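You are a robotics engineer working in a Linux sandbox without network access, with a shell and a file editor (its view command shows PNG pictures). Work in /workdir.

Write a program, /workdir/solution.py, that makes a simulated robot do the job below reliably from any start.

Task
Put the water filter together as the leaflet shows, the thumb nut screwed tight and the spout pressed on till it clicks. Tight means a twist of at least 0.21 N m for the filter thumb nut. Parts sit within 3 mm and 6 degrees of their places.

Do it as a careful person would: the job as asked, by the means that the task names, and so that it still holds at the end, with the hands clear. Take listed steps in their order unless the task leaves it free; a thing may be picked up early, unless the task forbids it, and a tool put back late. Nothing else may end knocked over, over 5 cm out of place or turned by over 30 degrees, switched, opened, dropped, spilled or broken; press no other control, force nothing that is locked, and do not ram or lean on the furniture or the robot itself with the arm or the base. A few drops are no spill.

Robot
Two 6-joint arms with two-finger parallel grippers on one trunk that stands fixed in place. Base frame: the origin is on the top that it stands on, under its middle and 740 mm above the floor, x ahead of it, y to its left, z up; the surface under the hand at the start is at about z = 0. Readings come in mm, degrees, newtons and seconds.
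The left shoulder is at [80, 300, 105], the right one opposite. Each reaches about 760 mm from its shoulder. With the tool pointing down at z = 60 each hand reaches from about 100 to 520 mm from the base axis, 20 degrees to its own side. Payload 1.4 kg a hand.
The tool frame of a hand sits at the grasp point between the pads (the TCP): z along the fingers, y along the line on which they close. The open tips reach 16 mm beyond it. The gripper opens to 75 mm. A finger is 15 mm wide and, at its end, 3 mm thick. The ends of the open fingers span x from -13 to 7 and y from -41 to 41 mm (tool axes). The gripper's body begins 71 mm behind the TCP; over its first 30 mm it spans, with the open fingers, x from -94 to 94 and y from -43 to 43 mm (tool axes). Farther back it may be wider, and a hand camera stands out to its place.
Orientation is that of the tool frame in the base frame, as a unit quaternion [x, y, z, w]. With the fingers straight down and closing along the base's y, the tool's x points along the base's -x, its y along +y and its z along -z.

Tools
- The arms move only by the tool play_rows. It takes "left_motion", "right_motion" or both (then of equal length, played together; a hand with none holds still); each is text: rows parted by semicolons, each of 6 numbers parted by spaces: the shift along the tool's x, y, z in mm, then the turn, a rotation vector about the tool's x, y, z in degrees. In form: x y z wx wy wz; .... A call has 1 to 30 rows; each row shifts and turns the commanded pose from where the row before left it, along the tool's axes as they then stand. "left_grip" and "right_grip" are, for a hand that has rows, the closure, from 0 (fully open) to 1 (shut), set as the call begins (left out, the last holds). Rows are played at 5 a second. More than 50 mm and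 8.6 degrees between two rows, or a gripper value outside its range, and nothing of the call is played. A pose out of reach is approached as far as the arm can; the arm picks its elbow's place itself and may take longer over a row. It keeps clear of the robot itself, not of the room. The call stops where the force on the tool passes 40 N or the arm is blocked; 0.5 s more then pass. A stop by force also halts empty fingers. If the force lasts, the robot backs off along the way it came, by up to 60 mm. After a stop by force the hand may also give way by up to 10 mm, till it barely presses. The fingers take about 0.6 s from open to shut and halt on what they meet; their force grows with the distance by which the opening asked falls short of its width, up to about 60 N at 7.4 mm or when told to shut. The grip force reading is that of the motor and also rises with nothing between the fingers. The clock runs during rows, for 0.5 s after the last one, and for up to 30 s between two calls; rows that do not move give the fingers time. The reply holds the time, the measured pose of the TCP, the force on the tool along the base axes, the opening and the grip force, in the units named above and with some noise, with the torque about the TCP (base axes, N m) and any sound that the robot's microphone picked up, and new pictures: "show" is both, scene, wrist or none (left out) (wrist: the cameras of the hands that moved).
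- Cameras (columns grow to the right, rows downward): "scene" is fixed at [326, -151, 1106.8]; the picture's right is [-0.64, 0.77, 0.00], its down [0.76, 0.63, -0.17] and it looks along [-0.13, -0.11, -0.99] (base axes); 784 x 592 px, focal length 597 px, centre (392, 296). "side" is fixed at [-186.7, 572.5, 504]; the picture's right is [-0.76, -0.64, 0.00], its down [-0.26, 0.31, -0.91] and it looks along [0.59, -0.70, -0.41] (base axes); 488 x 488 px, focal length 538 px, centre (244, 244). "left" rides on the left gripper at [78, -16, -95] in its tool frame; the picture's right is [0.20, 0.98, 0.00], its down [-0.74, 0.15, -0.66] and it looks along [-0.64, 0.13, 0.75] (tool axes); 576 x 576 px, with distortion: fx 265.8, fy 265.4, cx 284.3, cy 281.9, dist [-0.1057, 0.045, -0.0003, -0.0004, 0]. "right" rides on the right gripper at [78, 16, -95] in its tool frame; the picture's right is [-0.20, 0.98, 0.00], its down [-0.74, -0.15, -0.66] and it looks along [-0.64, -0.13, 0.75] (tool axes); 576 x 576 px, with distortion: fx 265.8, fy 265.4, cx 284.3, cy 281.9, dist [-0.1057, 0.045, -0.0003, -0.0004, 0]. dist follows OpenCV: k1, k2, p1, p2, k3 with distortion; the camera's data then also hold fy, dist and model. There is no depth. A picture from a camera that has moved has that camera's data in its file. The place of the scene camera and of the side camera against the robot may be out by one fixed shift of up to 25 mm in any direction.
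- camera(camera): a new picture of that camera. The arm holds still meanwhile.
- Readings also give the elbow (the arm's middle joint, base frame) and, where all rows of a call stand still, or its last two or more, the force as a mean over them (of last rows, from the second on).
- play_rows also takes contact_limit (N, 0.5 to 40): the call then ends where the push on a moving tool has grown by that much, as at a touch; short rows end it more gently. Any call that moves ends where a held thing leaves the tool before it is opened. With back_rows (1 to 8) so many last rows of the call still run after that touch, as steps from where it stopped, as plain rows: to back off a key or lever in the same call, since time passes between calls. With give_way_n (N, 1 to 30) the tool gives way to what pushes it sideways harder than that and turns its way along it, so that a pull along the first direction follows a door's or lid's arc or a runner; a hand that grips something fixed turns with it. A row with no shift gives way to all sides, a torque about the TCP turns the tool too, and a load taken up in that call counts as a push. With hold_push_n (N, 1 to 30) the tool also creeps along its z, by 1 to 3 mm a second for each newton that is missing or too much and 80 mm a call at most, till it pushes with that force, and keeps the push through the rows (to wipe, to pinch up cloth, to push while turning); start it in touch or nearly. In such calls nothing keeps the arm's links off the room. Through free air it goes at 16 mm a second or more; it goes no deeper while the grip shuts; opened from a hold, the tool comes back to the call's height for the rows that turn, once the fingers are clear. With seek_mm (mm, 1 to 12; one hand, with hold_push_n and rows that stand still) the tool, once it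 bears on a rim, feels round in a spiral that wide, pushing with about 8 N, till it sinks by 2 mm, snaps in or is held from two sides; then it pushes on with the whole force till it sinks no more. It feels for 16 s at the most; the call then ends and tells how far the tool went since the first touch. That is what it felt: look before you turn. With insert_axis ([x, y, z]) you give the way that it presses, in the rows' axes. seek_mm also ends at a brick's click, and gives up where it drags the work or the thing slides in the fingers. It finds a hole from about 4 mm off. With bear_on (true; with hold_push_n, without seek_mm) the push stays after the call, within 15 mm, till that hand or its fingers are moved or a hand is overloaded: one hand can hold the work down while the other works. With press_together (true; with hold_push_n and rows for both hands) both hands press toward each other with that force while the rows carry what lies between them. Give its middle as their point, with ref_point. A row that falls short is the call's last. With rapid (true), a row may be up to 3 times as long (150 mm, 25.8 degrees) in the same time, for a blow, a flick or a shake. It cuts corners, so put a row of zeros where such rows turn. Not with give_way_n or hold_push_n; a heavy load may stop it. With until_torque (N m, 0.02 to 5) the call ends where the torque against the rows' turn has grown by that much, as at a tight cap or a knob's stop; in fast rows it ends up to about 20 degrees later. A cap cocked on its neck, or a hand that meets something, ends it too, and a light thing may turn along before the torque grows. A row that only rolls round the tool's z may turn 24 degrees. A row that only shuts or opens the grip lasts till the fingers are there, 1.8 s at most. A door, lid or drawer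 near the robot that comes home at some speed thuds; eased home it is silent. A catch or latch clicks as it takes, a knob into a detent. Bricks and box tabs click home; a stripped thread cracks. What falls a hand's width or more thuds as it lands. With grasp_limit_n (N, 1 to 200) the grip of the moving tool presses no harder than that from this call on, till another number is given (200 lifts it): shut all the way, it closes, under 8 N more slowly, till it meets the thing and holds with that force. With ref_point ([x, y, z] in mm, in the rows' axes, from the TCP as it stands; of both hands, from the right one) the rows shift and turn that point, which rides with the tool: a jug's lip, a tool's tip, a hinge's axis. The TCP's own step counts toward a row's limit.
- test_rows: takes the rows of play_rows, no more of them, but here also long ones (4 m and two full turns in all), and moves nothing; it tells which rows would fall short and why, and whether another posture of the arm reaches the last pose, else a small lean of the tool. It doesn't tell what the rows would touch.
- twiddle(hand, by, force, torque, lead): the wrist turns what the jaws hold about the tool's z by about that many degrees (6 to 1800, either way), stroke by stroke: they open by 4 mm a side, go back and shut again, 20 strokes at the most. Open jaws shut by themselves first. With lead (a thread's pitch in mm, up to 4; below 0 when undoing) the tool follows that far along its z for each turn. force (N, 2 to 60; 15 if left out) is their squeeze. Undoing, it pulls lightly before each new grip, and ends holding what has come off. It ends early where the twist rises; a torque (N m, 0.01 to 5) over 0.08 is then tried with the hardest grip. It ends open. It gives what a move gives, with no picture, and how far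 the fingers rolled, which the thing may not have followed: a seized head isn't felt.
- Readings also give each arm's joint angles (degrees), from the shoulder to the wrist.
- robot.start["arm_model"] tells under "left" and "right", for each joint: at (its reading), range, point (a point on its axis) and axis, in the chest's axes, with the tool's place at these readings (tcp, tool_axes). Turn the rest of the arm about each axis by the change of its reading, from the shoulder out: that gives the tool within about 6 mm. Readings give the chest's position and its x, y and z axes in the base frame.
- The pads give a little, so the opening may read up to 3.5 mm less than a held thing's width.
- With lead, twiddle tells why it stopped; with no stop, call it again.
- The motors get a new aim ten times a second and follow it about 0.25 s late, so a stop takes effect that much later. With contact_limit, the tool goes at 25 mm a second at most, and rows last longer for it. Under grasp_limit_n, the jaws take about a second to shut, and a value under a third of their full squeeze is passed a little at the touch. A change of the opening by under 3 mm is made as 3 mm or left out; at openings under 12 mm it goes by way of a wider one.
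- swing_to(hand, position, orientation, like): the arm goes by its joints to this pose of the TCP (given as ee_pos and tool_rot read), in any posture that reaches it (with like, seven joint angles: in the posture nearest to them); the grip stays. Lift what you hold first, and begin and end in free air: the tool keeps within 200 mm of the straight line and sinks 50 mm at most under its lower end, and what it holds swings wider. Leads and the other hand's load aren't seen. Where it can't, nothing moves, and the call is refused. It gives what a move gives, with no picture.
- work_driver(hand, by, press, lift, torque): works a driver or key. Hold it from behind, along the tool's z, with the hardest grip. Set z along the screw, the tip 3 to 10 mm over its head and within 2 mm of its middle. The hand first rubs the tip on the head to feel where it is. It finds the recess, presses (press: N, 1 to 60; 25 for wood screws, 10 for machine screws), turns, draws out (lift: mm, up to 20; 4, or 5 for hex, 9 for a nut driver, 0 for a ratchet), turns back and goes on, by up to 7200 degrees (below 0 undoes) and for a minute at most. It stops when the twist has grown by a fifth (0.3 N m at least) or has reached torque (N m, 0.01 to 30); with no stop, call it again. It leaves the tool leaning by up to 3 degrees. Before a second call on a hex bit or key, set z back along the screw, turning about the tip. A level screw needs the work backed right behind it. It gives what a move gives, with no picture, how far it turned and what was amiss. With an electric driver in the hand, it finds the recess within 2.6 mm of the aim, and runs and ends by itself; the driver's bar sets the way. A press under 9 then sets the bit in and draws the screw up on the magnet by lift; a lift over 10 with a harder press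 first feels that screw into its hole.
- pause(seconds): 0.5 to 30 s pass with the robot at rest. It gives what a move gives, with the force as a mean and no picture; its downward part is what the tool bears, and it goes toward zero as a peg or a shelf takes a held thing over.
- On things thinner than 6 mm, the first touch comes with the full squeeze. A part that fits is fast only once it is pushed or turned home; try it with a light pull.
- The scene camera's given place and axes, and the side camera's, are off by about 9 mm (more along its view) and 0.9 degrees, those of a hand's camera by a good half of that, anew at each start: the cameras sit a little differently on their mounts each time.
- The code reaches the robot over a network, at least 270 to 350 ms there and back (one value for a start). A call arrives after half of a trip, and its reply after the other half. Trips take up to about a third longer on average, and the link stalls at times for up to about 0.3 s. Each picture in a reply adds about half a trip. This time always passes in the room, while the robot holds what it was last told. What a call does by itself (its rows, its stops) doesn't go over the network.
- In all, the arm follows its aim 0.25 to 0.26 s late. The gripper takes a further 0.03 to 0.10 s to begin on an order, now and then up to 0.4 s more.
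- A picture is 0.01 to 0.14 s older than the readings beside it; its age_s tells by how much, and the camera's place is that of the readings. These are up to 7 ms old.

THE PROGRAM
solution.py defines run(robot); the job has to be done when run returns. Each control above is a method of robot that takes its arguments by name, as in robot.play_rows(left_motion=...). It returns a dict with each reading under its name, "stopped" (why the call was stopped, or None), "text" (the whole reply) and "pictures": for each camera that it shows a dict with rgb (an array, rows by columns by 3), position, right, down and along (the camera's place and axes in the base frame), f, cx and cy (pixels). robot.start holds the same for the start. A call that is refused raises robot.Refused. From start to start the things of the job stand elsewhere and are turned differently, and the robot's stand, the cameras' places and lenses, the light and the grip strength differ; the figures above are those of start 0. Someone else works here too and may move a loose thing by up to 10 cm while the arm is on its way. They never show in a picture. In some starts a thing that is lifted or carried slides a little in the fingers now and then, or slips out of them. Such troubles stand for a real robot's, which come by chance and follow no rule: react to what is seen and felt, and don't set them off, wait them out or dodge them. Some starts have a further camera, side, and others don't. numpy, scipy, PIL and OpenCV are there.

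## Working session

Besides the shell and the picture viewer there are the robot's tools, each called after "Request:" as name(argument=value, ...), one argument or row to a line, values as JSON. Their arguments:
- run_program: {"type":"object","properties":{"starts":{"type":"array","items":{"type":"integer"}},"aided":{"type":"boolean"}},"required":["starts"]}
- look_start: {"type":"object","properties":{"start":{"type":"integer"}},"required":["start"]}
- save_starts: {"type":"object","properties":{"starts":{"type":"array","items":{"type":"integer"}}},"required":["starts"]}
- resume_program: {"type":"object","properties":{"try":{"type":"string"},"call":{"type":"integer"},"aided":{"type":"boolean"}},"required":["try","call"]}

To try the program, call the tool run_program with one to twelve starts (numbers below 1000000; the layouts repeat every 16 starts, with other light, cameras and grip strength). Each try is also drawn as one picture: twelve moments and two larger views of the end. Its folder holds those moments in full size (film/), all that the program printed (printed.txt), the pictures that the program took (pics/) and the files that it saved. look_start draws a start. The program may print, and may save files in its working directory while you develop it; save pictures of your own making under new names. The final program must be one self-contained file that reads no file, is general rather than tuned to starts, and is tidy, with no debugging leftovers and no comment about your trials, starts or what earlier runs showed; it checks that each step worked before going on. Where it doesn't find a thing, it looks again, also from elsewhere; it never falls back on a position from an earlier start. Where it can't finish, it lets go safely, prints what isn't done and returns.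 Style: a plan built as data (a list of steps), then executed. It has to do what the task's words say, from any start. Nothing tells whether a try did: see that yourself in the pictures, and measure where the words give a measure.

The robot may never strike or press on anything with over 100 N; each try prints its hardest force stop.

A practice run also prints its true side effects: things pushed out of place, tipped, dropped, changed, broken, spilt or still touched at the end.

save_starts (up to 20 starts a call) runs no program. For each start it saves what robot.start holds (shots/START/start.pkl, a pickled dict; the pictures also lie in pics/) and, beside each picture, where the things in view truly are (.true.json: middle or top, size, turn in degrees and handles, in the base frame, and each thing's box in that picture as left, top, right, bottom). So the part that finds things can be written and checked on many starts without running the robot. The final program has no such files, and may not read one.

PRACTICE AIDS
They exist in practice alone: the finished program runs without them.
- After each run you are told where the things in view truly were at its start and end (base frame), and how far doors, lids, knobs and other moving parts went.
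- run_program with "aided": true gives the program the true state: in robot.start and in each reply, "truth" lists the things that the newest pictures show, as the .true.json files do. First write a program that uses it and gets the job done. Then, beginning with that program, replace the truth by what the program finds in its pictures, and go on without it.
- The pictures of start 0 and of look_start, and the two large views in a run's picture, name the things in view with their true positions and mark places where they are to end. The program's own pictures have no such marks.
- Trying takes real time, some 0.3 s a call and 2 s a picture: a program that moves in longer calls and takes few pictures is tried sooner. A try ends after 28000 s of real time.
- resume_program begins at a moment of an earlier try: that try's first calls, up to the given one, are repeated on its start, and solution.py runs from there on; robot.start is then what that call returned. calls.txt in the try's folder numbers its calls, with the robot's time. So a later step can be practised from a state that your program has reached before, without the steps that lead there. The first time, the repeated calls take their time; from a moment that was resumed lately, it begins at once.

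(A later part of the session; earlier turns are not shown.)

```bash
cd /workdir && cat src/h_job.py
```

```text
# ---------------------------------------------------------------- holds

class Grip:
    """How a kind of part is held: `holds` are poses of the tool in the part's axes, best first."""

    def __init__(self, width, spare, force, holds):
        self.width, self.open, self.force, self.holds = width, min(width + spare, OPEN), force, holds


def pinch(axes, point, depth=11.0):
    """The tool's pose with a point between the pads, `depth` beyond the TCP."""
    return Pose(axes, np.asarray(point, float) - axes @ [(depth - 15.0) / 2.0, 0.0, depth])


def round_grip(width, force, z, leans, depth=11.0):
    return Grip(width, 16.0, force, [pinch(attitude(0.0, lean), [0.0, 0.0, z], depth) for lean in leans])


def ring_holds(leans, depth=13.0):
    return [pinch(turn(EY, -lean) @ attitude(yaw, 0.0), [-26.0, 0.0, 2.0], depth) for lean in leans for yaw in (90.0, -90.0)]


def spout_holds(leans, yaws=(0.0, 180.0), z=94.0):
    return [pinch(attitude(yaw, lean), [0.0, 0.0, z]) for lean in leans for yaw in yaws]


def grip_for(thing):
    return (FALLEN_GRIPS if thing.fallen else GRIPS)[thing.kind]


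GRIPS = {
    "ring": Grip(4.0, 9.0, 15.0, ring_holds((25.0, 33.0, 42.0))),
    "disc": round_grip(44.0, 36.0, 4.2, (16.0, 24.0, 32.0, 40.0), 13.5),
    "sleeve": round_grip(55.5, 15.0, 85.0, (26.0, 34.0, 42.0, 50.0)),
    "lid": round_grip(59.0, 40.0, 11.0, (14.0, 22.0, 30.0, 38.0)),
    "nut": round_grip(31.0, 40.0, 12.0, (12.0, 20.0, 28.0, 36.0)),
    "spout": Grip(7.4, 20.0, 45.0, spout_holds((18.0, 26.0, 34.0, 42.0))),
    **{name + " cartridge": round_grip(44.0, 30.0, 20.0, (16.0, 24.0, 32.0, 40.0)) for name in ("carbon", "resin", "mineral")},
}
SIDE_LEANS = (56.0, -48.0, 68.0, -62.0, 85.0, -80.0, 105.0, -105.0)
FALLEN_GRIPS = {
    **{kind: round_grip(grip.width, grip.force, 0.6 * SHAPES[kind].height, SIDE_LEANS) if SHAPES[kind].postures else grip
       for kind, grip in GRIPS.items()},
    "ring": Grip(4.0, 9.0, 15.0, ring_holds((25.0, 33.0)) + ring_holds((18.0, 6.0), 14.5)),
    "spout": Grip(7.4, 16.0, 45.0, spout_holds(SIDE_LEANS, (90.0, -90.0), 54.0)),
}
WIDE = ("ring", "sleeve")
ROD_TOP, ROD_SHOULDER = 164.0, 134.0
NIPPLE_TOP, SPOUT_SEAT = 39.0, 26.0
NUT_START, NUT_SEAT = 159.3, 152.0
TWIST = 0.31
PROBES = ((0.0, 0.0), (0.0, 0.0), (1.6, 0.0), (1.6, 180.0), (1.6, 90.0), (1.6, -90.0), (3.2, 0.0), (3.2, 180.0))


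# ---------------------------------------------------------------- the job

class Job:
    """The steps of the work. Each checks its result and raises Trouble where that is wanting."""

    def __init__(self, cell):
        self.cell = cell
        self.base = next(thing for thing in cell.unseen + cell.things if thing.kind == "base")
        self.arm, self.source, self.taken = cell.arms[0], None, None
        self.fitted, self.idle_twists = [], []

    def part(self, kind):
        """The next part of a kind, searched for if need be."""
        loose = [thing for thing in self.cell.all(kind) if thing not in self.fitted]
        loose.sort(key=lambda thing: thing.standing() * (1e4 * (thing.parent is None) + 1e4 * thing.doubted
                                                         + np.linalg.norm(thing.pose.origin - self.base.pose.origin)))
        thing = (loose + [thing for thing in self.cell.unseen if thing.kind == kind])[0]
        self.cell.hunt(thing)
        self.cell.hunt(self.base)
        return thing

    # -- choosing

    def spins(self, arm, hold, poses):
        """(cost, poses) for a round part turned about its axis; first the hand leans away from its arm, or comes from above."""
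        toward = poses[0].axes[:, 2] if poses[0].toppled() else poses[0].origin - arm.stand
        yaw = bearing(toward) - bearing(hold.axes[:, 2])
        return [(abs(aside) / 30.0, [pose * Pose(righted(pose.axes).T @ turn(EZ, yaw + aside)) for pose in poses])
                for aside in sorted(np.arange(-120.0, 121.0, 10.0), key=abs)]

    def sources(self, thing, pose, arm, hold):
        return [(0.0, [pose])] if thing.shape.turned else self.spins(arm, hold, [pose])

    def targets(self, thing, arm, hold):
        if thing.kind == "spout":
            return [(abs(off) / 60.0, [self.base.pose * Pose(turn(EZ, off), [NIPPLE, 0.0, z]) for z in (NIPPLE_TOP + 20.0, SPOUT_SEAT)])
                    for off in sorted(np.arange(-170.0, 181.0, 10.0), key=abs)]
        return self.spins(arm, hold, [self.base.pose * Pose(None, z * EZ) for z in (ROD_TOP + 20.0, ROD_TOP - 8.0)])

    def stance(self, thing, arm, hold, options):
        """The merit of the best of some (cost, poses of a part) for a hold, and its first pose."""
        cell, grip, best = self.cell, grip_for(thing), (-np.inf, None)
        for cost, poses in options:
            if best[0] > 8.0 - cost:
                break
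            merit = min(8.0, *(cell.ease(arm, pose * hold) for pose in poses))
            if merit > -3.0:
                merit = min(merit, 4.0 + 8.0 * min(cell.clearance(arm, pose * hold, gap, [thing])
                                                   for pose in poses for gap in (grip.open, grip.width)))
            best = max(best, (merit - cost * (merit > 0.0) * min(merit, 8.0) / 8.0, poses[0]), key=lambda pair: pair[0])
        return best

    def choose(self, thing, start, end=None):
        """The best (merit, arm, tool's pose in the part's axes) to take a part from a pose to another, or to its pin."""
        choices = []
        for arm, (rank, hold) in product(self.cell.arms, enumerate(grip_for(thing).holds)):
            merit, pose = self.stance(thing, arm, hold, self.sources(thing, start, arm, hold))
            if merit > -3.0:
                options = self.sources(thing, end, arm, hold) if end else self.targets(thing, arm, hold)
                merit = min(merit, self.stance(thing, arm, hold, options)[0])
            choices.append((merit * (1.0 - (merit > 0.0) * min(rank, 8) / 16.0), arm, start.inverse() * pose * hold))
        note("choose", thing.kind, np.array([c[0] for c in choices]))
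        return max(choices, key=lambda choice: choice[0])

    def spots(self, thing):
        """Free poses on and between the trays in which a part could be set down as it lies, nearest first."""
        cell, middle = self.cell, thing.middle()
        sides = sorted(tray.pose.origin[1] for tray in cell.all("tray"))
        places = cell.places(thing, np.mgrid[220.0:341.0:40.0, sides[0]:sides[1] + 1.0:40.0, :1.0].reshape(3, -1).T)
        balls = thing_balls(thing)
        foot = Pose(None, at_height(middle, np.min(balls[:, 2] - balls[:, 3]) - 1.0))
        for place, yaw in product(sorted(places, key=lambda place: np.linalg.norm(place - middle)),
                                  (0.0, 60.0, -60.0, 120.0, -120.0, 180.0) if thing.pose.toppled() else (0.0,)):
            move = Pose(turn(EZ, yaw), place) * foot.inverse()
            if all(np.min(room_to(other, move(balls[:, :3])) - balls[:, 3]) > (0.0 if other.kind in ("tray", "ribs") else 25.0)
                   for other in cell.things if other is not thing):
                yield move * thing.pose

    # -- picking

    def approach(self, thing, arm, grasp):
        """Bring the open fingers round a part by sight."""
        cell, self.arm = self.cell, arm
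        top = np.max(thing.pose(thing.shape.pieces[:, :3])[:, 2])
        clear = top - (thing.pose * grasp)([0.0, 0.0, 16.0])[2]
        for lift, move in ((clear + 45.0, cell.travel), (clear + 8.0, Arm.glide)):
            goal = thing.pose * grasp
            move(arm, cell.raised(arm, goal, goal.origin[2] + lift), grip=grip_for(thing).open)
            cell.look(arm)
            if not thing.found and not thing.parent and not thing.doubted:
                cell.look(arm)
            moved = (thing.pose * grasp).minus(goal)
            if thing.doubted or self.base.doubted and thing.parent or np.linalg.norm(moved[:3]) > 12.0 or np.linalg.norm(moved[3:]) > 15.0:
                raise Mishap("the %s is not where it was" % thing.kind)
        arm.settle(thing.pose * grasp, TIPS, 1.7)
        note("at", arm.pose.minus(thing.pose * grasp))

    def seize(self, thing, grasp):
        """Shut the fingers; they centre the part and square it up between them."""
        arm, grip = self.arm, grip_for(thing)
        arm.grip(0.0, rows=8, grasp_limit_n=grip.force)
        note("gap", arm.gap)
        if not max(grip.width - 5.0, 0.8) < arm.gap < grip.width + 3.5:
            if not thing.parent:
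                self.lose(thing)
            raise Mishap("the fingers did not get the %s" % thing.kind)
        self.source, self.taken = thing.pose, arm.pose
        pinched = thing.pose(grasp(TIPS))
        centred = pinched - arm.pose.inverse()(pinched)[1] * arm.pose.axes[:, 1]
        yaw = arm.pose.minus(thing.pose * grasp)[5] * (thing.shape.turned or thing.pose.toppled())
        thing.put(Pose(turn(EZ, yaw), centred) * Pose(None, -pinched) * thing.pose, np.zeros(6), arm)
        thing.loosen([0.7, 0.4, 0.6, 1.0, 1.0, 1.0] if thing.kind in FAINT else [1.0, 0.6, 0.8, 2.0, 3.0, 2.0], TIPS)
        arm.held = thing

    def take(self, thing, arm, grasp):
        self.approach(thing, arm, grasp)
        self.seize(thing, grasp)
        arm.heard = arm.other.heard = ""
        if not self.threaded(thing):
            self.cell.rise(arm, arm.pose.origin[2] + 45.0)
        self.watch()
        note("in hand", thing.local.minus(grasp.inverse()), np.degrees(thing.pose.axes[:2, 2]))

    def pick(self, thing):
        """Take a part so that it can be fitted; where no hand can do that, first lay it elsewhere."""
        for last in (False, False, True):
            if (thing.kind == "spout" or thing.fallen) and not thing.parent:
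                for swing in (55.0, -55.0):
                    self.cell.inspect(thing.middle(), swing)
                self.cell.hunt(thing)
            merit, arm, grasp = self.choose(thing, thing.pose)
            if last or merit > (0.0 if thing.fallen else -3.0) or thing.parent or not self.relay(thing):
                break
            self.cell.hunt(thing)
        if merit < -3.0:
            raise Trouble("no hand can get at the %s" % thing.kind)
        self.take(thing, arm, grasp)

    def relay(self, thing):
        """Move a part to where a hand can take it to its pin; tell whether there was such a place."""
        for spot in self.spots(thing):
            merit, arm, grasp = self.choose(thing, thing.pose, spot)
            if merit > 0.0 and self.choose(thing, spot)[0] > 2.5:
                self.take(thing, arm, grasp)
                hold = thing.local.inverse()
                self.set_down(self.stance(thing, arm, hold, self.sources(thing, spot, arm, hold))[1] * hold)
                return True
        return False

    def holding(self):
        return self.arm.held and self.arm.gap > max(grip_for(self.arm.held).width - 9.0, 0.8)

    def askew(self):
        """Whether the held part has swung far round between the pads."""
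        thing = self.arm.held
        return (self.source.inverse() * self.taken * thing.local).axes[2, 2] < np.cos(np.radians(45.0 if thing.kind == "spout" else 15.0))

    def watch(self):
        """Look, allowing for the held part to have moved in the fingers; tell whether it shows."""
        arm, thing = self.arm, self.arm.held
        thing.loosen(np.array([0.5, 0.2, 0.5, 0.4, 1.5, 0.4]) * (0.4 if thing.kind in FAINT else 1.0), TIPS)
        view = self.cell.look(arm)
        if not self.holding():
            raise Mishap("the %s has slipped out" % thing.kind)
        if not thing.found or thing.match < 0.7:
            self.seek_in_hand(view)
        if self.askew():
            raise Mishap("the %s has turned in the fingers" % thing.kind)
        return thing.found

    def seek_in_hand(self, view):
        """Search for the held part where it may have slid or swung to between the pads."""
        arm, thing, belief = self.arm, self.arm.held, self.cell.belief
        slides = np.mgrid[-12:13:1.5, :1, -12:13:1.5].reshape(3, -1).T
        offers = []
        for angle in np.arange(-15.0, 16.0, 5.0) if thing.found else np.arange(-75.0, 76.0, 5.0):
            swung = Pose(turn(EY, angle), TIPS) * Pose(None, -TIPS) * thing.local
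            axes, origins = arm.pose.axes @ swung.axes, arm.pose(swung.origin + slides)
            scores = likeness([view], thing.shape, axes, origins, 0.4, 72) - 0.004 * np.linalg.norm(slides, axis=1) - 0.001 * abs(angle)
            offers.append((scores.max(), Pose(axes, origins[np.argmax(scores)])))
        before, cover, found, match = thing.local, belief.cover.copy(), thing.found, thing.match
        thing.put(max(offers, key=lambda offer: offer[0])[1], [1.5, 0.6, 1.5, 1.2, 3.0, 1.2], arm)
        absorb(belief, view, [thing], self.cell.things)
        note("slid?", thing.found, "%.2f -> %.2f" % (match, thing.match), thing.local.minus(before))
        needed = max(0.72, match + 0.25) if thing.kind in FAINT else max(0.62, match + 0.1)
        if thing.match < needed + 0.002 * np.linalg.norm(thing.local.minus(before)[3:]):
            thing.local, belief.cover, thing.found = before, cover, found

    # -- placing

    def axis(self, thing):
        """Where on the base a part goes, and the height of the pin that it goes onto."""
        return (NIPPLE, NIPPLE_TOP) if thing.kind == "spout" else (0.0, ROD_TOP)

    def offset(self, thing):
        """A part's place, measured from the foot of its pin in the base's axes."""
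        return self.base.pose.inverse()(thing.pose.origin) - self.axis(thing)[0] * EX

    def astride(self, thing):
        return np.linalg.norm(self.offset(thing)[:2])

    def threaded(self, thing):
        return (self.offset(thing)[2] < self.axis(thing)[1] - 2.0 and thing.pose.axes[2, 2] > np.cos(np.radians(14.0))
                and self.astride(thing) < (20.0 if thing.kind in WIDE else 6.0))

    def over(self, z, aside=0.0, axes=None):
        """The tool's pose with the held part upright on its pin's axis, its foot at a height."""
        thing = self.arm.held
        place = self.base.pose([self.axis(thing)[0], 0.0, z]) + aside
        return Pose(righted(thing.pose.axes) if axes is None else axes, place) * thing.local.inverse()

    def lower(self, z, aside=0.0, **options):
        """Take the held part along its pin's axis; tell how far above that height it has stayed."""
        arm = self.arm
        arm.glide(arm.trimmed(self.over(z, aside), arm.held.local.origin), 8.0, **options)
        note_offset(self, arm, z)
        return self.offset(arm.held)[2] - z

    def carry(self):
        """Bring the held part over its pin, following the base if that has been moved."""
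        cell, arm, thing = self.cell, self.arm, self.arm.held
        for _ in range(4):
            cell.hunt(self.base)
            hold = thing.local.inverse()
            merit, pose = self.stance(thing, arm, hold, self.targets(thing, arm, hold))
            if merit < -3.0:
                self.put_back()
                raise Mishap("the %s cannot be fitted as it is held" % thing.kind)
< truncated lines 283-326 >
...     return next((z for z in np.arange(seat, ROD_TOP - 9.0, 1.5)
                     if self.cell.ease(self.arm, self.over(z)) > 1.0
                     and self.cell.clearance(self.arm, self.over(z), grip_for(thing).open, [thing]) > 2.0), max(seat, ROD_TOP - 9.0))

    def let_go(self):
        arm, thing = self.arm, self.arm.held
        arm.grip(grip_for(thing).open)
        arm.held = None
        return thing

    def expect(self, thing, z):
        """Take a part that has been let go to rest on its pin at a height; draw the fingers out from under a spout's arch."""
        play = 1.5 if thing.kind in WIDE else 0.5
        pose = Pose(righted(thing.pose.axes), self.base.pose([self.axis(thing)[0], 0.0, z]))
        tilt = 2.0 if thing.kind == "spout" else 0.7
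        thing.put(pose, [play, play, 1.0, tilt, tilt, 2.0 * thing.shape.turned], self.base)
        hooked, thing.fallen = thing.fallen and thing.kind == "spout", False
        if hooked:
            self.arm.glide(self.arm.pose * Pose(None, -22.0 * EZ), 8.0)

    def lose(self, thing):
        """Take a part to have fallen somewhere near."""
        thing.pointing = at_height(thing.pose.axes[:, 2], 0.0)
        thing.put(Pose(righted(thing.pose.axes), at_height(thing.middle(), 0.0)), lying(15.0))
        thing.fallen = True
        thing.doubt(250.0)
        self.fitted = [other for other in self.fitted if other is not thing]

    def put_back(self):
        """Set the held part down where it was taken from."""
        cell, arm, thing = self.cell, self.arm, self.arm.held
        self.lift_off()
        goal, middle = self.source * thing.local.inverse(), thing.shape.height / 2.0 * EZ
        if cell.ease(arm, goal) < 0.0 or self.askew() and thing.shape.height < 50.0:
            goal = Pose(self.taken.axes, self.source(middle) - self.taken.axes @ thing.local(middle))
        self.set_down(goal)

    def set_down(self, goal):
        cell, arm = self.cell, self.arm
        cell.travel(arm, cell.raised(arm, goal, goal.origin[2] + 45.0))
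        arm.glide(goal, 8.0, free=0.0)
        self.lose(self.let_go())
        cell.rise(arm)

    def lift_off(self):
        """Raise the held part clear of its pin, if it is near that."""
        thing = self.arm.held
        if self.astride(thing) < 40.0:
            bottom = thing.pose(thing.shape.pieces[:, :3])[:, 2].min()
            self.cell.rise(self.arm, self.arm.pose.origin[2] + self.axis(thing)[1] + 20.0 - bottom)

    def seated(self, thing, seat):
        """Look whether a part lies at its height on its pin, and not caught above it."""
        cell, arm, (x, top) = self.cell, self.arm, self.axis(thing)
        self.expect(thing, seat)
        cell.rise(arm, 210.0)
        views = [cell.look(arm)]
        for swing in (50.0, -50.0):
            if not thing.found:
                cell.hunt(self.base)
                views += filter(None, [cell.inspect(thing.middle(), swing, arm)])
        note("seat", thing.found, "%.2f" % thing.match, self.offset(thing))
        if not thing.found:
            play = 3.0 if thing.kind in WIDE else 0.7
            places = self.base.pose(np.mgrid[-2:3, -2:3, seat:top + 2.0].reshape(3, -1).T * [play, play, 1.0] + x * EX)
            scores = likeness(views, thing.shape, thing.pose.axes, places, 0.0, 90)
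            note("scan", scores.max(), self.base.pose.inverse()(places[np.argmax(scores)]))
            if scores.max() < 0.3:
                self.lose(thing)
                raise Mishap("the %s is not on its pin" % thing.kind)
            thing.put(Pose(thing.pose.axes, places[np.argmax(scores)]), [1.0, 1.0, 1.0, 2.0, 2.0, 2.0 * thing.shape.turned], self.base)
        return abs(self.offset(thing)[2] - seat) < 3.0 and self.astride(thing) < 3.5

    # -- the steps

    def survey(self):
        cell = self.cell
        for arm in cell.arms:
            cell.rise(arm)
            cell.park(arm)
        cell.overview()
        for thing in [thing for thing in cell.things + cell.unseen if thing.kind in ON_TABLE]:
            cell.hunt(thing)
        for tray in cell.all("tray"):
            for swing in (0.0, 60.0, -60.0):
                cell.inspect(tray.pose.origin, swing)
            if not tray.confirmed:
                tray.doubt()
                raise Mishap("a tray does not show from close by")
        for thing in list(cell.unseen):
            cell.hunt(thing)
        cell.inspect(self.base.pose([20.0, 0.0, 40.0]))

    def thread(self, kind, seat):
        """Put a part onto its pin and see it down to its seat."""
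        thing = self.arm.held or self.part(kind)
        if thing.parent is not self.base or not self.seated(thing, seat):
            if not self.arm.held:
                self.pick(thing)
            slack = 4.0 if kind in ("sleeve", "lid", "nut", "spout") else 6.0
            if not self.threaded(thing):
                self.carry()
                self.enter(max(self.axis(thing)[1] - 9.0, seat - 2.0), slack)
            end = seat + 3.0 if kind in ("nut", "spout") else self.lowest(seat + 1.0)
            for z in (ROD_SHOULDER - 10.0, end) if end < ROD_SHOULDER - 14.0 else (end,):
                self.slide(z, slack)
            if not self.seated(self.let_go(), seat):
                raise Mishap("the %s does not sit in its place" % kind)
        self.fitted.append(thing)

    def on_nut(self, arm, lean, angle):
        nut = self.cell.all("nut")[0]
        return pinch(attitude(bearing(self.base.pose.origin - arm.stand) + angle, lean), self.base.pose([0.0, 0.0, nut.local.origin[2] + 12.0]))

    def sweep(self):
        """The arm, its lean, and the angles between which it can turn the nut."""
        self.cell.hunt(self.base)
        choices = []
        for arm, lean in product(self.cell.arms, (12.0, 17.0, 23.0, 30.0, 38.0, 46.0)):
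            ends = [next((a for a in sense * np.arange(0.0, 100.0, 4.0) if self.cell.ease(arm, self.on_nut(arm, lean, a + 4.0 * sense)) < 3.0),
                         sense * 100.0) for sense in (1.0, -1.0)]
            choices.append((ends[0] - ends[1] - 2.0 * lean, arm, lean, *ends))
        _, arm, lean, high, low = max(choices, key=lambda choice: choice[0])
        if high - low < 40.0:
            raise Trouble("no hand can turn the nut")
        return arm, lean, high, low

    def wind_back(self, arm, lean, angle):
        """Take the open fingers round the nut to an angle, and centre them on it by sight."""
        nut, grip = self.cell.all("nut")[0], GRIPS["nut"]
        if arm is self.arm and np.linalg.norm(arm.pose(TIPS) - nut.pose([0.0, 0.0, 12.0])) < 9.0:
            now = wrap(bearing(-arm.pose.axes[:, 0]) - bearing(self.base.pose.origin - arm.stand))
            angles = np.r_[np.linspace(now, angle, int(abs(angle - now) / 17.0) + 2)[1:-1], angle - 5.0, angle - 1.5, angle]
            arm.follow([arm.aim(self.on_nut(arm, lean, a)) for a in angles], rapid=True, free=0.0)
        else:
            self.approach(nut, arm, nut.pose.inverse() * self.on_nut(arm, lean, angle))
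        nut.loosen([0.1, 0.1, 0.5, 0.1, 0.1, 0.0])
        self.base.loosen(lying(0.8, 2.0))
        self.cell.look(arm)
        miss = np.linalg.norm(arm.pose(TIPS) - self.on_nut(arm, lean, angle)(TIPS))
        note("nut", nut.found, nut.local.origin, "miss %.1f" % miss, "base", self.base.pose.origin[:2], "%.1f" % bearing(self.base.pose.axes[:, 0]))
        if self.base.doubted or miss > (grip.open - grip.width) / 2.0:
            raise Mishap("the nut is not between the fingers")
        if miss > 1.2:
            arm.glide(arm.trimmed(self.on_nut(arm, lean, angle), TIPS))

    def wind(self, arm, lean, angles, push, **options):
        """Turn the gripped nut through some angles, bearing down on it; gives the twist that is read."""
        whole = arm.follow([arm.bearing_down(arm.aim(self.on_nut(arm, lean, a)), push) for a in angles], rest=2, free=0.0, **options)
        note("wind", "%.0f" % angles[-1], "T %.2f" % arm.torque[2], "F", arm.force, "gap", arm.gap, "off", self.base.pose.inverse()(arm.pose(TIPS)))
        if arm.gap < GRIPS["nut"].width - 6.0:
            raise Mishap("the nut has left the fingers")
        return arm.torque[2] if whole else np.inf

    def idle(self):
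        """The twist that is read while the nut runs free: the wrist's own friction."""
        return np.median(self.idle_twists or [0.1])

    def run_down(self):
        """Turn the nut with a light grip, stroke by stroke, till it is about to bear on the lid."""
        arm, lean, high, low = self.sweep()
        note("sweep", arm.name, lean, high, low)
        angles = np.linspace(high, low, int((high - low) / 15.0) + 2)[1:]
        for _ in range(int(4000.0 / (high - low))):
            self.wind_back(arm, lean, high)
            left = self.cell.all("nut")[0].local.origin[2] - NUT_SEAT
            if left < 1.2:
                return
            twist = self.wind(arm, lean, angles, 1.5, wait=3, grip=0.0, grasp_limit_n=12.0, rapid=True, until_torque=0.25)
            arm.grip(GRIPS["nut"].open, rows=2)
            if left < 2.5 and twist > self.idle() + 0.1:
                return
            self.idle_twists.append(min(twist, 0.2))
        raise Trouble("the nut does not go down")

    def tighten(self):
        """Turn the nut on in small steps till the twist is well over what is asked; bearing down keeps the base still."""
        (arm, lean, high, low), push = self.sweep(), 12.0
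        for _ in range(int(1000.0 / (high - low)) + 1):
            self.wind_back(arm, lean, high)
            arm.grip(0.0, grasp_limit_n=45.0)
            angle, twist, stiff = high, 0.0, 0.0
            while angle > low + 6.0 and twist < TWIST and stiff < 60.0:
                step = min(24.0 if twist < 0.15 and angle < high else 12.0, angle - low)
                angle -= step
                twist = self.wind(arm, lean, angle + step * np.array([0.6, 0.2, 0.0]), push) - self.idle()
                stiff = stiff + step if twist >= 0.15 else 0.0
            self.wind(arm, lean, [angle + 1.0], 0.0)
            arm.grip(GRIPS["nut"].open)
            if twist >= TWIST or stiff >= 60.0 and twist >= TWIST - 0.04:
                self.cell.rise(arm)
                return
            push = min(push + 5.0 * (stiff >= 60.0), 22.0)
        raise Trouble("the nut does not get tight")

    def aim_spout(self):
        """Turn the spout on its nipple till a look shows it pointing about outward; end holding it there."""
        cell, spout = self.cell, self.cell.all("spout")[0]
        holds, turns = spout_holds((12.0, 6.0, 18.0, 26.0)), ((1.0, 0.0), (0.6, 4.0), (0.3, 5.0))
        for _ in range(7):
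            cell.hunt(self.base)
            yaw, choices = bearing(spout.local.axes[:, 0]), []
            for arm, (rank, hold), (share, cost) in product(cell.arms, enumerate(holds), turns):
                poses = [self.base.pose * Pose(turn(EZ, yaw * (1.0 - k)), spout.local.origin) for k in (0.0, share / 2.0, share)]
                merit = self.stance(spout, arm, hold, [(0.0, poses)])[0]
                if merit > -3.0:
                    choices.append((min(merit, 5.0) - 0.3 * rank * (merit > 0.0) - cost, arm, hold, share))
            if not choices:
                break
            merit, arm, hold, share = max(choices, key=lambda choice: choice[0])
            note("spout yaw %.1f" % yaw, arm.name, share, merit, bearing(hold.axes[:, 2]), np.degrees(np.arccos(-hold.axes[2, 2])))
            self.approach(spout, arm, hold)
            self.seize(spout, hold)
            self.watch()
            for _ in range(2):
                self.turn_spout(yaw * (1.0 - share))
            if share == 1.0 and abs(yaw) < 12.0:
                return
            if not self.seated(self.let_go(), SPOUT_SEAT + 1.0):
                raise Mishap("the spout has come off its nipple")
        raise Trouble("the spout cannot be turned outward")

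    def turn_spout(self, yaw):
        arm, spout = self.arm, self.arm.held
        pose = self.base.pose.inverse() * spout.pose
        now = bearing(pose.axes[:, 0])
        if abs(now - yaw) > 1.2:
            yaws = np.r_[np.linspace(now, yaw, int(abs(now - yaw) / 5.0) + 2)[1:], yaw]
            arm.follow([arm.aim(self.over(pose.origin[2], axes=self.base.pose.axes @ turn(EZ, a))) for a in yaws], free=0.0)
            self.base.loosen(lying(0.5, 0.7))
            self.watch()
        note("turned", self.offset(spout), "%.1f" % bearing((self.base.pose.inverse() * spout.pose).axes[:, 0]), np.degrees(spout.pose.axes[:2, 2]), arm.force)

    def clicked(self):
        return any("snap" in arm.heard for arm in self.cell.arms)

    def press_spout(self):
        """Press the spout down harder and harder till it clicks, and see that it points outward."""
        spout = self.cell.all("spout")[0]
        if self.arm.held:
            self.expect(self.let_go(), SPOUT_SEAT + 1.0)
        if spout.parent is not self.base:
            self.thread("spout", SPOUT_SEAT + 1.0)
        if not self.clicked():
            self.aim_spout()
            arm = self.arm
            rest = arm.q + arm.bias
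            for force in np.arange(8.0, 45.0, 5.0):
                if not self.clicked() and arm.force[2] < 33.0:
                    arm.send(arm.spaced([arm.bearing_down(rest, force)]) + [arm.bearing_down(rest, force)] * 3)
                    note("press", force, arm.force, arm.torque, self.offset(spout), arm.heard)
            arm.send(arm.spaced([rest]) + [rest])
            self.let_go()
        if not self.seated(spout, SPOUT_SEAT) or not self.clicked():
            raise Mishap("the spout has not clicked home")
        note("spout", spout.found, self.offset(spout), bearing(spout.local.axes[:, 0]))
        if abs(bearing(spout.local.axes[:, 0])) > 6.0:
            raise Trouble("the spout does not point outward")

    def withdraw(self):
        for arm in self.cell.arms:
            self.cell.park(arm)

    # -- when things go wrong

    def regroup(self):
        """Get the hand into free air after a mishap, with what it still holds properly."""
        arm, thing = self.arm, self.arm.held
        if thing and not self.holding():
            arm.held = None
            if self.astride(thing) < 20.0:
                self.expect(thing, self.offset(thing)[2])
            else:
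                self.lose(thing)
        if not arm.held:
            arm.grip(min(arm.gap + 16.0, OPEN))
            self.cell.rise(arm)
            arm.grip(OPEN, rows=2)
        elif self.askew():
            self.put_back()
        elif not self.threaded(thing):
            self.lift_off()
            self.cell.rise(arm)

    def leave_off(self):
        """Let go safely and take the hands out of the way."""
        if self.holding() and not self.threaded(self.arm.held):
            self.put_back()
        self.arm.grip(min(self.arm.gap + 16.0, OPEN))
        self.arm.held = None
        self.cell.rise(self.arm)
        self.withdraw()
```

```bash
cd /workdir && sed -n 280,330p src/h_job.py; cat src/i_plan.py
```

```text
            if merit < -3.0:
                self.put_back()
                raise Mishap("the %s cannot be fitted as it is held" % thing.kind)
            cell.travel(arm, pose * hold)
            self.watch()
            if self.base.found and self.astride(thing) < 12.0:
                return
        raise Mishap("the base does not show under the %s" % thing.kind)

    def enter(self, z, slack):
        """Centre the held part over its pin, lower it to a height, and see that it has gone on."""
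        arm, thing, top = self.arm, self.arm.held, self.axis(self.arm.held)[1]
        self.lower(top + 8.0)
        seen = self.watch()
        if self.base.doubted or self.astride(thing) > 8.0:
            raise Mishap("the %s is no longer over its place" % thing.kind)
        if self.astride(thing) > 0.7 or self.offset(thing)[2] > top + 9.0:
            arm.settle(self.over(top + 5.0), thing.local.origin, [0.9, 0.9, 4.0])
            note_offset(self, arm, "settled")
        down = self.slide(z, slack)
        if seen > self.watch() and thing.kind not in FAINT:
            self.put_back()
            raise Mishap("the %s no longer shows in the fingers" % thing.kind)
        if not down and thing.kind == "nut" and thing.fallen:
            self.put_back()
            thing.pointing = -thing.pointing
            raise Mishap("the nut does not go on with this end first")
        if not down or not self.threaded(thing):
            self.lift_off()
            raise Mishap("the %s has missed its pin" % thing.kind)

    def slide(self, z, slack):
        """Lower the held part to within `slack` of a height, centring it anew where it catches; tell whether it got there."""
        thing = self.arm.held
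        sight = bearing(thing.pose.origin - self.arm.camera.pose.origin)
        for k, (far, way) in enumerate(PROBES):
            if k:
                self.lower(self.offset(thing)[2] + 6.0)
                self.watch()
            if z > self.offset(thing)[2] or self.lower(z, far * heading(sight + way), free=slack + 1.0) < slack:
                return True
        return False

    def lowest(self, seat):
        """The least height to which the hand can take the held part without meeting anything."""
        thing = self.arm.held
        return next((z for z in np.arange(seat, ROD_TOP - 9.0, 1.5)
                     if self.cell.ease(self.arm, self.over(z)) > 1.0
                     and self.cell.clearance(self.arm, self.over(z), grip_for(thing).open, [thing]) > 2.0), max(seat, ROD_TOP - 9.0))

    def let_go(self):
# ---------------------------------------------------------------- the plan

PLAN = [
    ("find the parts", Job.survey, ()),
    ("fit the seal ring", Job.thread, ("ring", 22.0)),
    ("fit the first strainer disc", Job.thread, ("disc", 22.0)),
    ("fit the carbon cartridge", Job.thread, ("carbon cartridge", 29.0)),
    ("fit the second strainer disc", Job.thread, ("disc", 59.0)),
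    ("fit the resin cartridge", Job.thread, ("resin cartridge", 66.0)),
    ("fit the third strainer disc", Job.thread, ("disc", 96.0)),
    ("fit the mineral cartridge", Job.thread, ("mineral cartridge", 103.0)),
    ("fit the sleeve", Job.thread, ("sleeve", 26.0)),
    ("fit the lid", Job.thread, ("lid", 136.0)),
    ("set the thumb nut on the rod", Job.thread, ("nut", NUT_START)),
    ("run the thumb nut down", Job.run_down, ()),
    ("screw the thumb nut tight", Job.tighten, ()),
    ("set the spout on its nipple", Job.thread, ("spout", SPOUT_SEAT + 1.0)),
    ("press the spout on", Job.press_spout, ()),
    ("take the hands clear", Job.withdraw, ()),
]
ATTEMPTS = 8


def carry_out(job, label, action, arguments):
    """Do one step, starting it anew after a mishap."""
    for attempt in range(ATTEMPTS):
        try:
            if attempt:
                job.regroup()
            return action(job, *arguments)
        except Mishap as mishap:
            print("%s: %s" % (label, mishap))
    raise Trouble("it went wrong %d times" % ATTEMPTS)


def run(robot):
    job = Job(Cell(robot))
    for done, step in enumerate(PLAN):
        try:
            carry_out(job, *step)
        except (Trouble, robot.Refused) as trouble:
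            print("Stopped: %s. Not done: %s." % (trouble, "; ".join(label for label, _, _ in PLAN[done:])))
            with suppress(Trouble, robot.Refused):
                job.leave_off()
            return
    print("The water filter is assembled.")
```

```bash
cd /workdir && cat src/f_arm.py
```

```text
# ---------------------------------------------------------------- arms

class Trouble(Exception):
    """A step cannot be done."""


class Mishap(Trouble):
    """A step went wrong in a way that a new attempt may put right."""


class Arm:
    """One arm: where its hand truly is, and how to lead its joints through their friction."""

    BAND = np.array([0.48, 0.38, 1.07, 1.2, 0.8, 0.8])
    BAND_PER_LOAD = np.array([0.0, 0.14, 0.0, 0.0, 1.6, 0.0])
    SAG = np.array([0.0, 0.07, 0.22, 0.28, 0.48, 0.0])
    LASH = np.array([0.18, 0.05, 0.03, 0.06, 0.2, 0.05])
    SLACK = np.array([0.07, 0.04, 0.04, 0.08, 0.1, 0.1])
    STIFFNESS = np.array([80.0, 80.0, 80.0, 30.0, 30.0, 30.0])

    def __init__(self, robot, belief, name):
        self.robot, self.belief, self.name = robot, belief, name
        self.side = 1 if name == "left" else -1
        self.stand = np.round(robot.start["chest position"]) + [60.0, 300.0 * self.side, 0.0]
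        self.foot = Frame(belief, Pose(turn(EY, -0.6), self.stand), [8.0, 4.0, 2.0, 0.35, 0.7, 0.05])
        self.errors = np.array([np.zeros(6), self.SAG, self.LASH, np.zeros(6)])
        belief.join(self, np.r_[0.6, 0.8, 1.2, 2.0, 1.8, 2.8, 0.4 * self.SAG, 0.5 * self.LASH, self.SLACK])
        self.bias, self.drag, self.lean = np.zeros((3, 6))
        self.doubt = np.diag(np.repeat([0.0, 0.3, 0.15], 6) ** 2)
        self.restart(robot.start, 0.2)
        mount = self.read_pose.inverse() * told_pose(robot.start["pictures"][name])
        self.camera = Frame(belief, mount, [4.5, 3.5, 5.0, 0.35, 0.35, 0.35], self)
        self.fingers = Thing(belief, "fingers", Pose(), np.zeros(6), self, finger_shape(OPEN, self.side))
        self.held, self.other, self.finger_looks, self.parked, self.heard = None, None, 0, False, ""

    # -- the true pose

    def shift(self, step):
        self.errors += step.reshape(4, 6)
        self.links = None

    def terms(self, q, lean):
        """What each row of `errors` is multiplied by: offset, sag, backlash and slack."""
        return np.array([np.ones(6), Kinematics.loads(q), -lean, np.ones(6)])

    def angles(self):
        return self.q + np.sum(self.errors * self.terms(self.q, self.lean), 0)

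    def linkage(self):
        if self.links is None:
            self.links = Kinematics.linkage(self.angles())
        return self.links

    @property
    def pose(self):
        return self.foot.pose * self.linkage()[2]

    def jacobian(self):
        points, axes, tool = self.linkage()
        turned = self.foot.pose.axes
        joints = np.vstack([turned @ np.radians(np.cross(axes, tool.origin - points)).T, turned @ axes.T])
        result = levered(self.foot.jacobian(), turned @ tool.origin)
        result[:, self.slots] = np.hstack([joints * term for term in self.terms(self.q, self.lean)])
        return result

    def aim(self, pose):
        """The motor angles at which the tool truly has this pose."""
        links = Kinematics.inverse(self.foot.pose.inverse() * pose)
        return links - np.sum(self.errors * self.terms(links, np.zeros(6)), 0)

    def reached(self, q):
        """The true pose of the tool at these motor angles."""
        return self.foot.pose * Kinematics.forward(q + np.sum(self.errors * self.terms(q, np.zeros(6)), 0))

    def trimmed(self, goal, point, tilt=0.8, yaw=6.0):
        """A pose close to the goal that asks no joint for a step too small to free it.

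        `point` is the spot of the tool that matters most; `tilt` and `yaw` are the degrees
        that count as much as a third of a millimetre there.
        """
        want, have = Kinematics.inverse(self.foot.pose.inverse() * goal), self.angles()
        points, axes, tool = Kinematics.linkage(want)
        effect = np.vstack([np.radians(np.cross(axes, tool(point) - points)).T * 3.0, axes.T / [[tilt], [tilt], [yaw]]])
        choices = []
        for moving in map(np.array, product((False, True), repeat=6)):
            miss = have - want
            miss[moving] = np.linalg.lstsq(effect[:, moving], -effect[:, ~moving] @ miss[~moving], rcond=None)[0]
            if np.all(np.abs(want + miss - have)[moving] > 0.3):
                choices.append((np.sum((effect @ miss) ** 2) + np.sum((0.15 * effect[:, moving]) ** 2), want + miss))
        return self.foot.pose * Kinematics.forward(min(choices, key=lambda choice: choice[0])[1])

    # -- driving

    def read(self, reply):
        self.reply = dict(reply, pictures=dict(reply.get("pictures") or {}))
        self.read_pose = Pose(Rotation.from_quat(reply[self.name + "_tool_rot"]).as_matrix(), reply[self.name + "_ee_pos"])
        self.gap = reply[self.name + "_finger_gap"]
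        self.force = np.array(reply[self.name + "_ft_force"], float)
        self.torque = np.array(reply[self.name + "_torque"], float)
        self.q = Kinematics.inverse(Pose(self.read_pose.axes, self.read_pose.origin - self.stand))
        self.links = None

    def moved(self, reply):
        """Take in the reply to a call that may have moved the arm."""
        before = self.q
        self.read(reply)
        self.heard += str(reply.get("heard", ""))
        travel = self.q - before
        self.lean = np.clip(self.lean + travel / 0.25, -1.0, 1.0)
        keep = np.exp(-np.abs(travel) / 6.0 - 0.03)
        self.errors[3] *= keep
        self.belief.loosen(self.slots[18:], self.SLACK * np.sqrt(1 - keep ** 2), keep)

    def send(self, commands, grip=None, **options):
        """Play a list of commanded joint angles as rows; tell whether all were played."""
        poses = [Kinematics.forward(q) for q in [self.command] + list(commands)]
        steps = [a.inverse() * b for a, b in zip(poses, poses[1:])]
        options[self.name + "_motion"] = "; ".join(
            " ".join("%.3f" % v for v in np.r_[step.origin, rotvec(step.axes)]) for step in steps)
        if grip is not None:
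            options[self.name + "_grip"] = float(np.clip(1.0 - grip / OPEN, 0.0, 1.0))
        self.moved(self.robot.play_rows(**options))
        moving, self.command = np.any(commands[-1] != self.command), np.array(commands[-1])
        stop = self.reply["stopped"] or next((value for key, value in self.reply.items() if "out of reach" in key), None)
        if stop:
            for arm in (self, self.other):
                arm.restart(self.reply, 0.6)
            if "until_torque" not in options and (moving or self.reply["stopped"]):
                raise Mishap("the %s arm was stopped (%s)" % (self.name, stop))
        return not stop

    def restart(self, reply, spread):
        """Take the commanded pose to be the measured one, give or take some degrees a joint."""
        self.read(reply)
        self.command, twists = self.q.copy(), Kinematics.twists(self.q)
        self.doubt[:6] = self.doubt[:, :6] = 0.0
        self.doubt[:6, :6] = twists @ twists.T * spread ** 2

    def band(self, q):
        """By how much a command has to lead each joint to move it against its friction."""
        return self.BAND + self.BAND_PER_LOAD * np.abs(Kinematics.loads(q)) + self.drag

    def learn(self, sense, stuck, travel):
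        """Update the commanded pose, and the joints' bias and drag, from those last led in `sense`."""
        self.doubt += np.diag(np.r_[np.zeros(6), 3.0, 10.0, 10.0, 10.0, 3.0, 3.0, np.ones(6)]) * 1e-4 * min(travel + 3.0, 25.0)
        rows = np.c_[np.linalg.inv(Kinematics.twists(self.q)), np.eye(6), np.diag(sense)][sense != 0.0]
        miss = (self.command - self.q - self.bias - sense * (self.band(self.q) + 0.15 * stuck))[sense != 0.0]
        scatter = rows @ self.doubt @ rows.T
        gain = self.doubt @ rows.T @ np.linalg.inv(scatter + np.diag(0.04 + 0.01 * miss ** 2 / (0.04 + np.diag(scatter))))
        twist, bias, drag = (gain @ miss).reshape(3, 6)
        self.doubt -= gain @ rows @ self.doubt
        self.command = Kinematics.inverse(Pose().nudged(-twist) * Kinematics.forward(self.command))
        self.bias, self.drag = self.bias + bias, np.clip(self.drag + drag, -0.6 * self.BAND, 1.5 * self.BAND)

    def follow(self, path, wait=0, rest=3, free=np.inf, **options):
        """Take the joints through a list of angles, leading each by its dead band.

        The bands are learnt from moves that end within `free` mm, and so have met nothing.
        """
        start = self.q.copy()
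        commands, sense, run = [], np.zeros(6), np.zeros(6)
        last = start - self.errors[2] * self.lean
        for q in path:
            moving = np.abs(q - last) > 0.08
            now = np.where(moving, np.sign(q - last), sense)
            run = np.where(now == sense, run, 0.0) + np.abs(q - last) * moving
            sense, last = now, np.where(moving, q, last)
            lead = np.where(sense, q + sense * (self.band(q) + self.errors[2]), start)
            commands.append(np.clip(lead + self.bias, Kinematics.LOW + 0.3, Kinematics.HIGH - 0.3))
        commands = [self.command] * wait + self.spaced(commands, 2.8 if options.get("rapid") else 1.0) + [commands[-1]] * rest
        whole, self.parked = True, False
        while whole and commands:
            count = len(commands) if len(commands) <= 30 else 26
            whole, commands = self.send(commands[:count], **options), commands[count:]
        if whole and np.linalg.norm(self.reached(path[-1])(TIPS) - self.pose(TIPS)) < free:
            self.learn(sense * (run > 0.2), np.abs(self.q - start) < 0.1, np.abs(self.q - start).max())
        return whole

    def spaced(self, commands, pace=1.0):
        """The same commands with further ones between them, so that no row is too long."""
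        result, last = [], self.command
        for q in commands:
            step = Kinematics.forward(q).minus(Kinematics.forward(last))
            count = int(max(np.linalg.norm(step[:3]) / 42.0, np.linalg.norm(step[3:]) / 7.5, np.abs(q - last).max() / 9.0) / pace) + 1
            result += [last + (q - last) * (k + 1) / count for k in range(count)]
            last = q
        return result

    def line(self, start, end, speed):
        """Joint angles along a straight line, a set for each row, slowing down toward the end."""
        step = end.minus(start)
        count = int(max(np.linalg.norm(step[:3]) / speed, np.linalg.norm(step[3:]) / 6.0)) + 1
        shares = [(k + 1) / count for k in range(count - 1)] + [1 - 0.35 / count, 1 - 0.1 / count, 1.0]
        return [self.aim(start.nudged(step * share)) for share in shares]

    def glide(self, pose, speed=20.0, **options):
        if Kinematics.margin(self.aim(pose)) < -3.0:
            raise Mishap("the %s arm does not reach far enough" % self.name)
        return self.follow(self.line(self.pose, pose, speed), **options)

    def settle(self, goal, point, within):
        """Bring a point of the tool to its place in a pose, correcting what a first move leaves over."""
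        for _ in range(3):
            self.glide(self.trimmed(goal, point), 8.0, free=8.0)
            if np.linalg.norm((self.pose(point) - goal(point)) / within) < 1.0:
                break

    def grip(self, width, rows=5, **options):
        return self.send([self.command] * rows, grip=width, **options)

    def bearing_down(self, q, force):
        """The motor angles that press the fingertips straight down with a force, against something at `q`."""
        points, axes, tool = Kinematics.linkage(q)
        levers = np.cross(axes, tool(TIPS) - points)[:, 2] / 1000.0
        return q - np.degrees(force * levers / self.STIFFNESS)

    def balls(self, pose):
        """The arm with its tool at a pose, as balls (x, y, z, radius) in the room."""
        joints = self.foot.pose(Kinematics.linkage(self.aim(pose))[0][[0, 2, 3]])
        links = np.vstack([np.linspace(joints[0], joints[1], 5), np.linspace(joints[1], joints[2], 6)])
        hand = hand_balls(self.gap, self.side)[::3]
        return np.vstack([np.c_[links, np.full(len(links), 50.0)], np.c_[pose(hand[:, :3]), hand[:, 3] + 10.0]])
```

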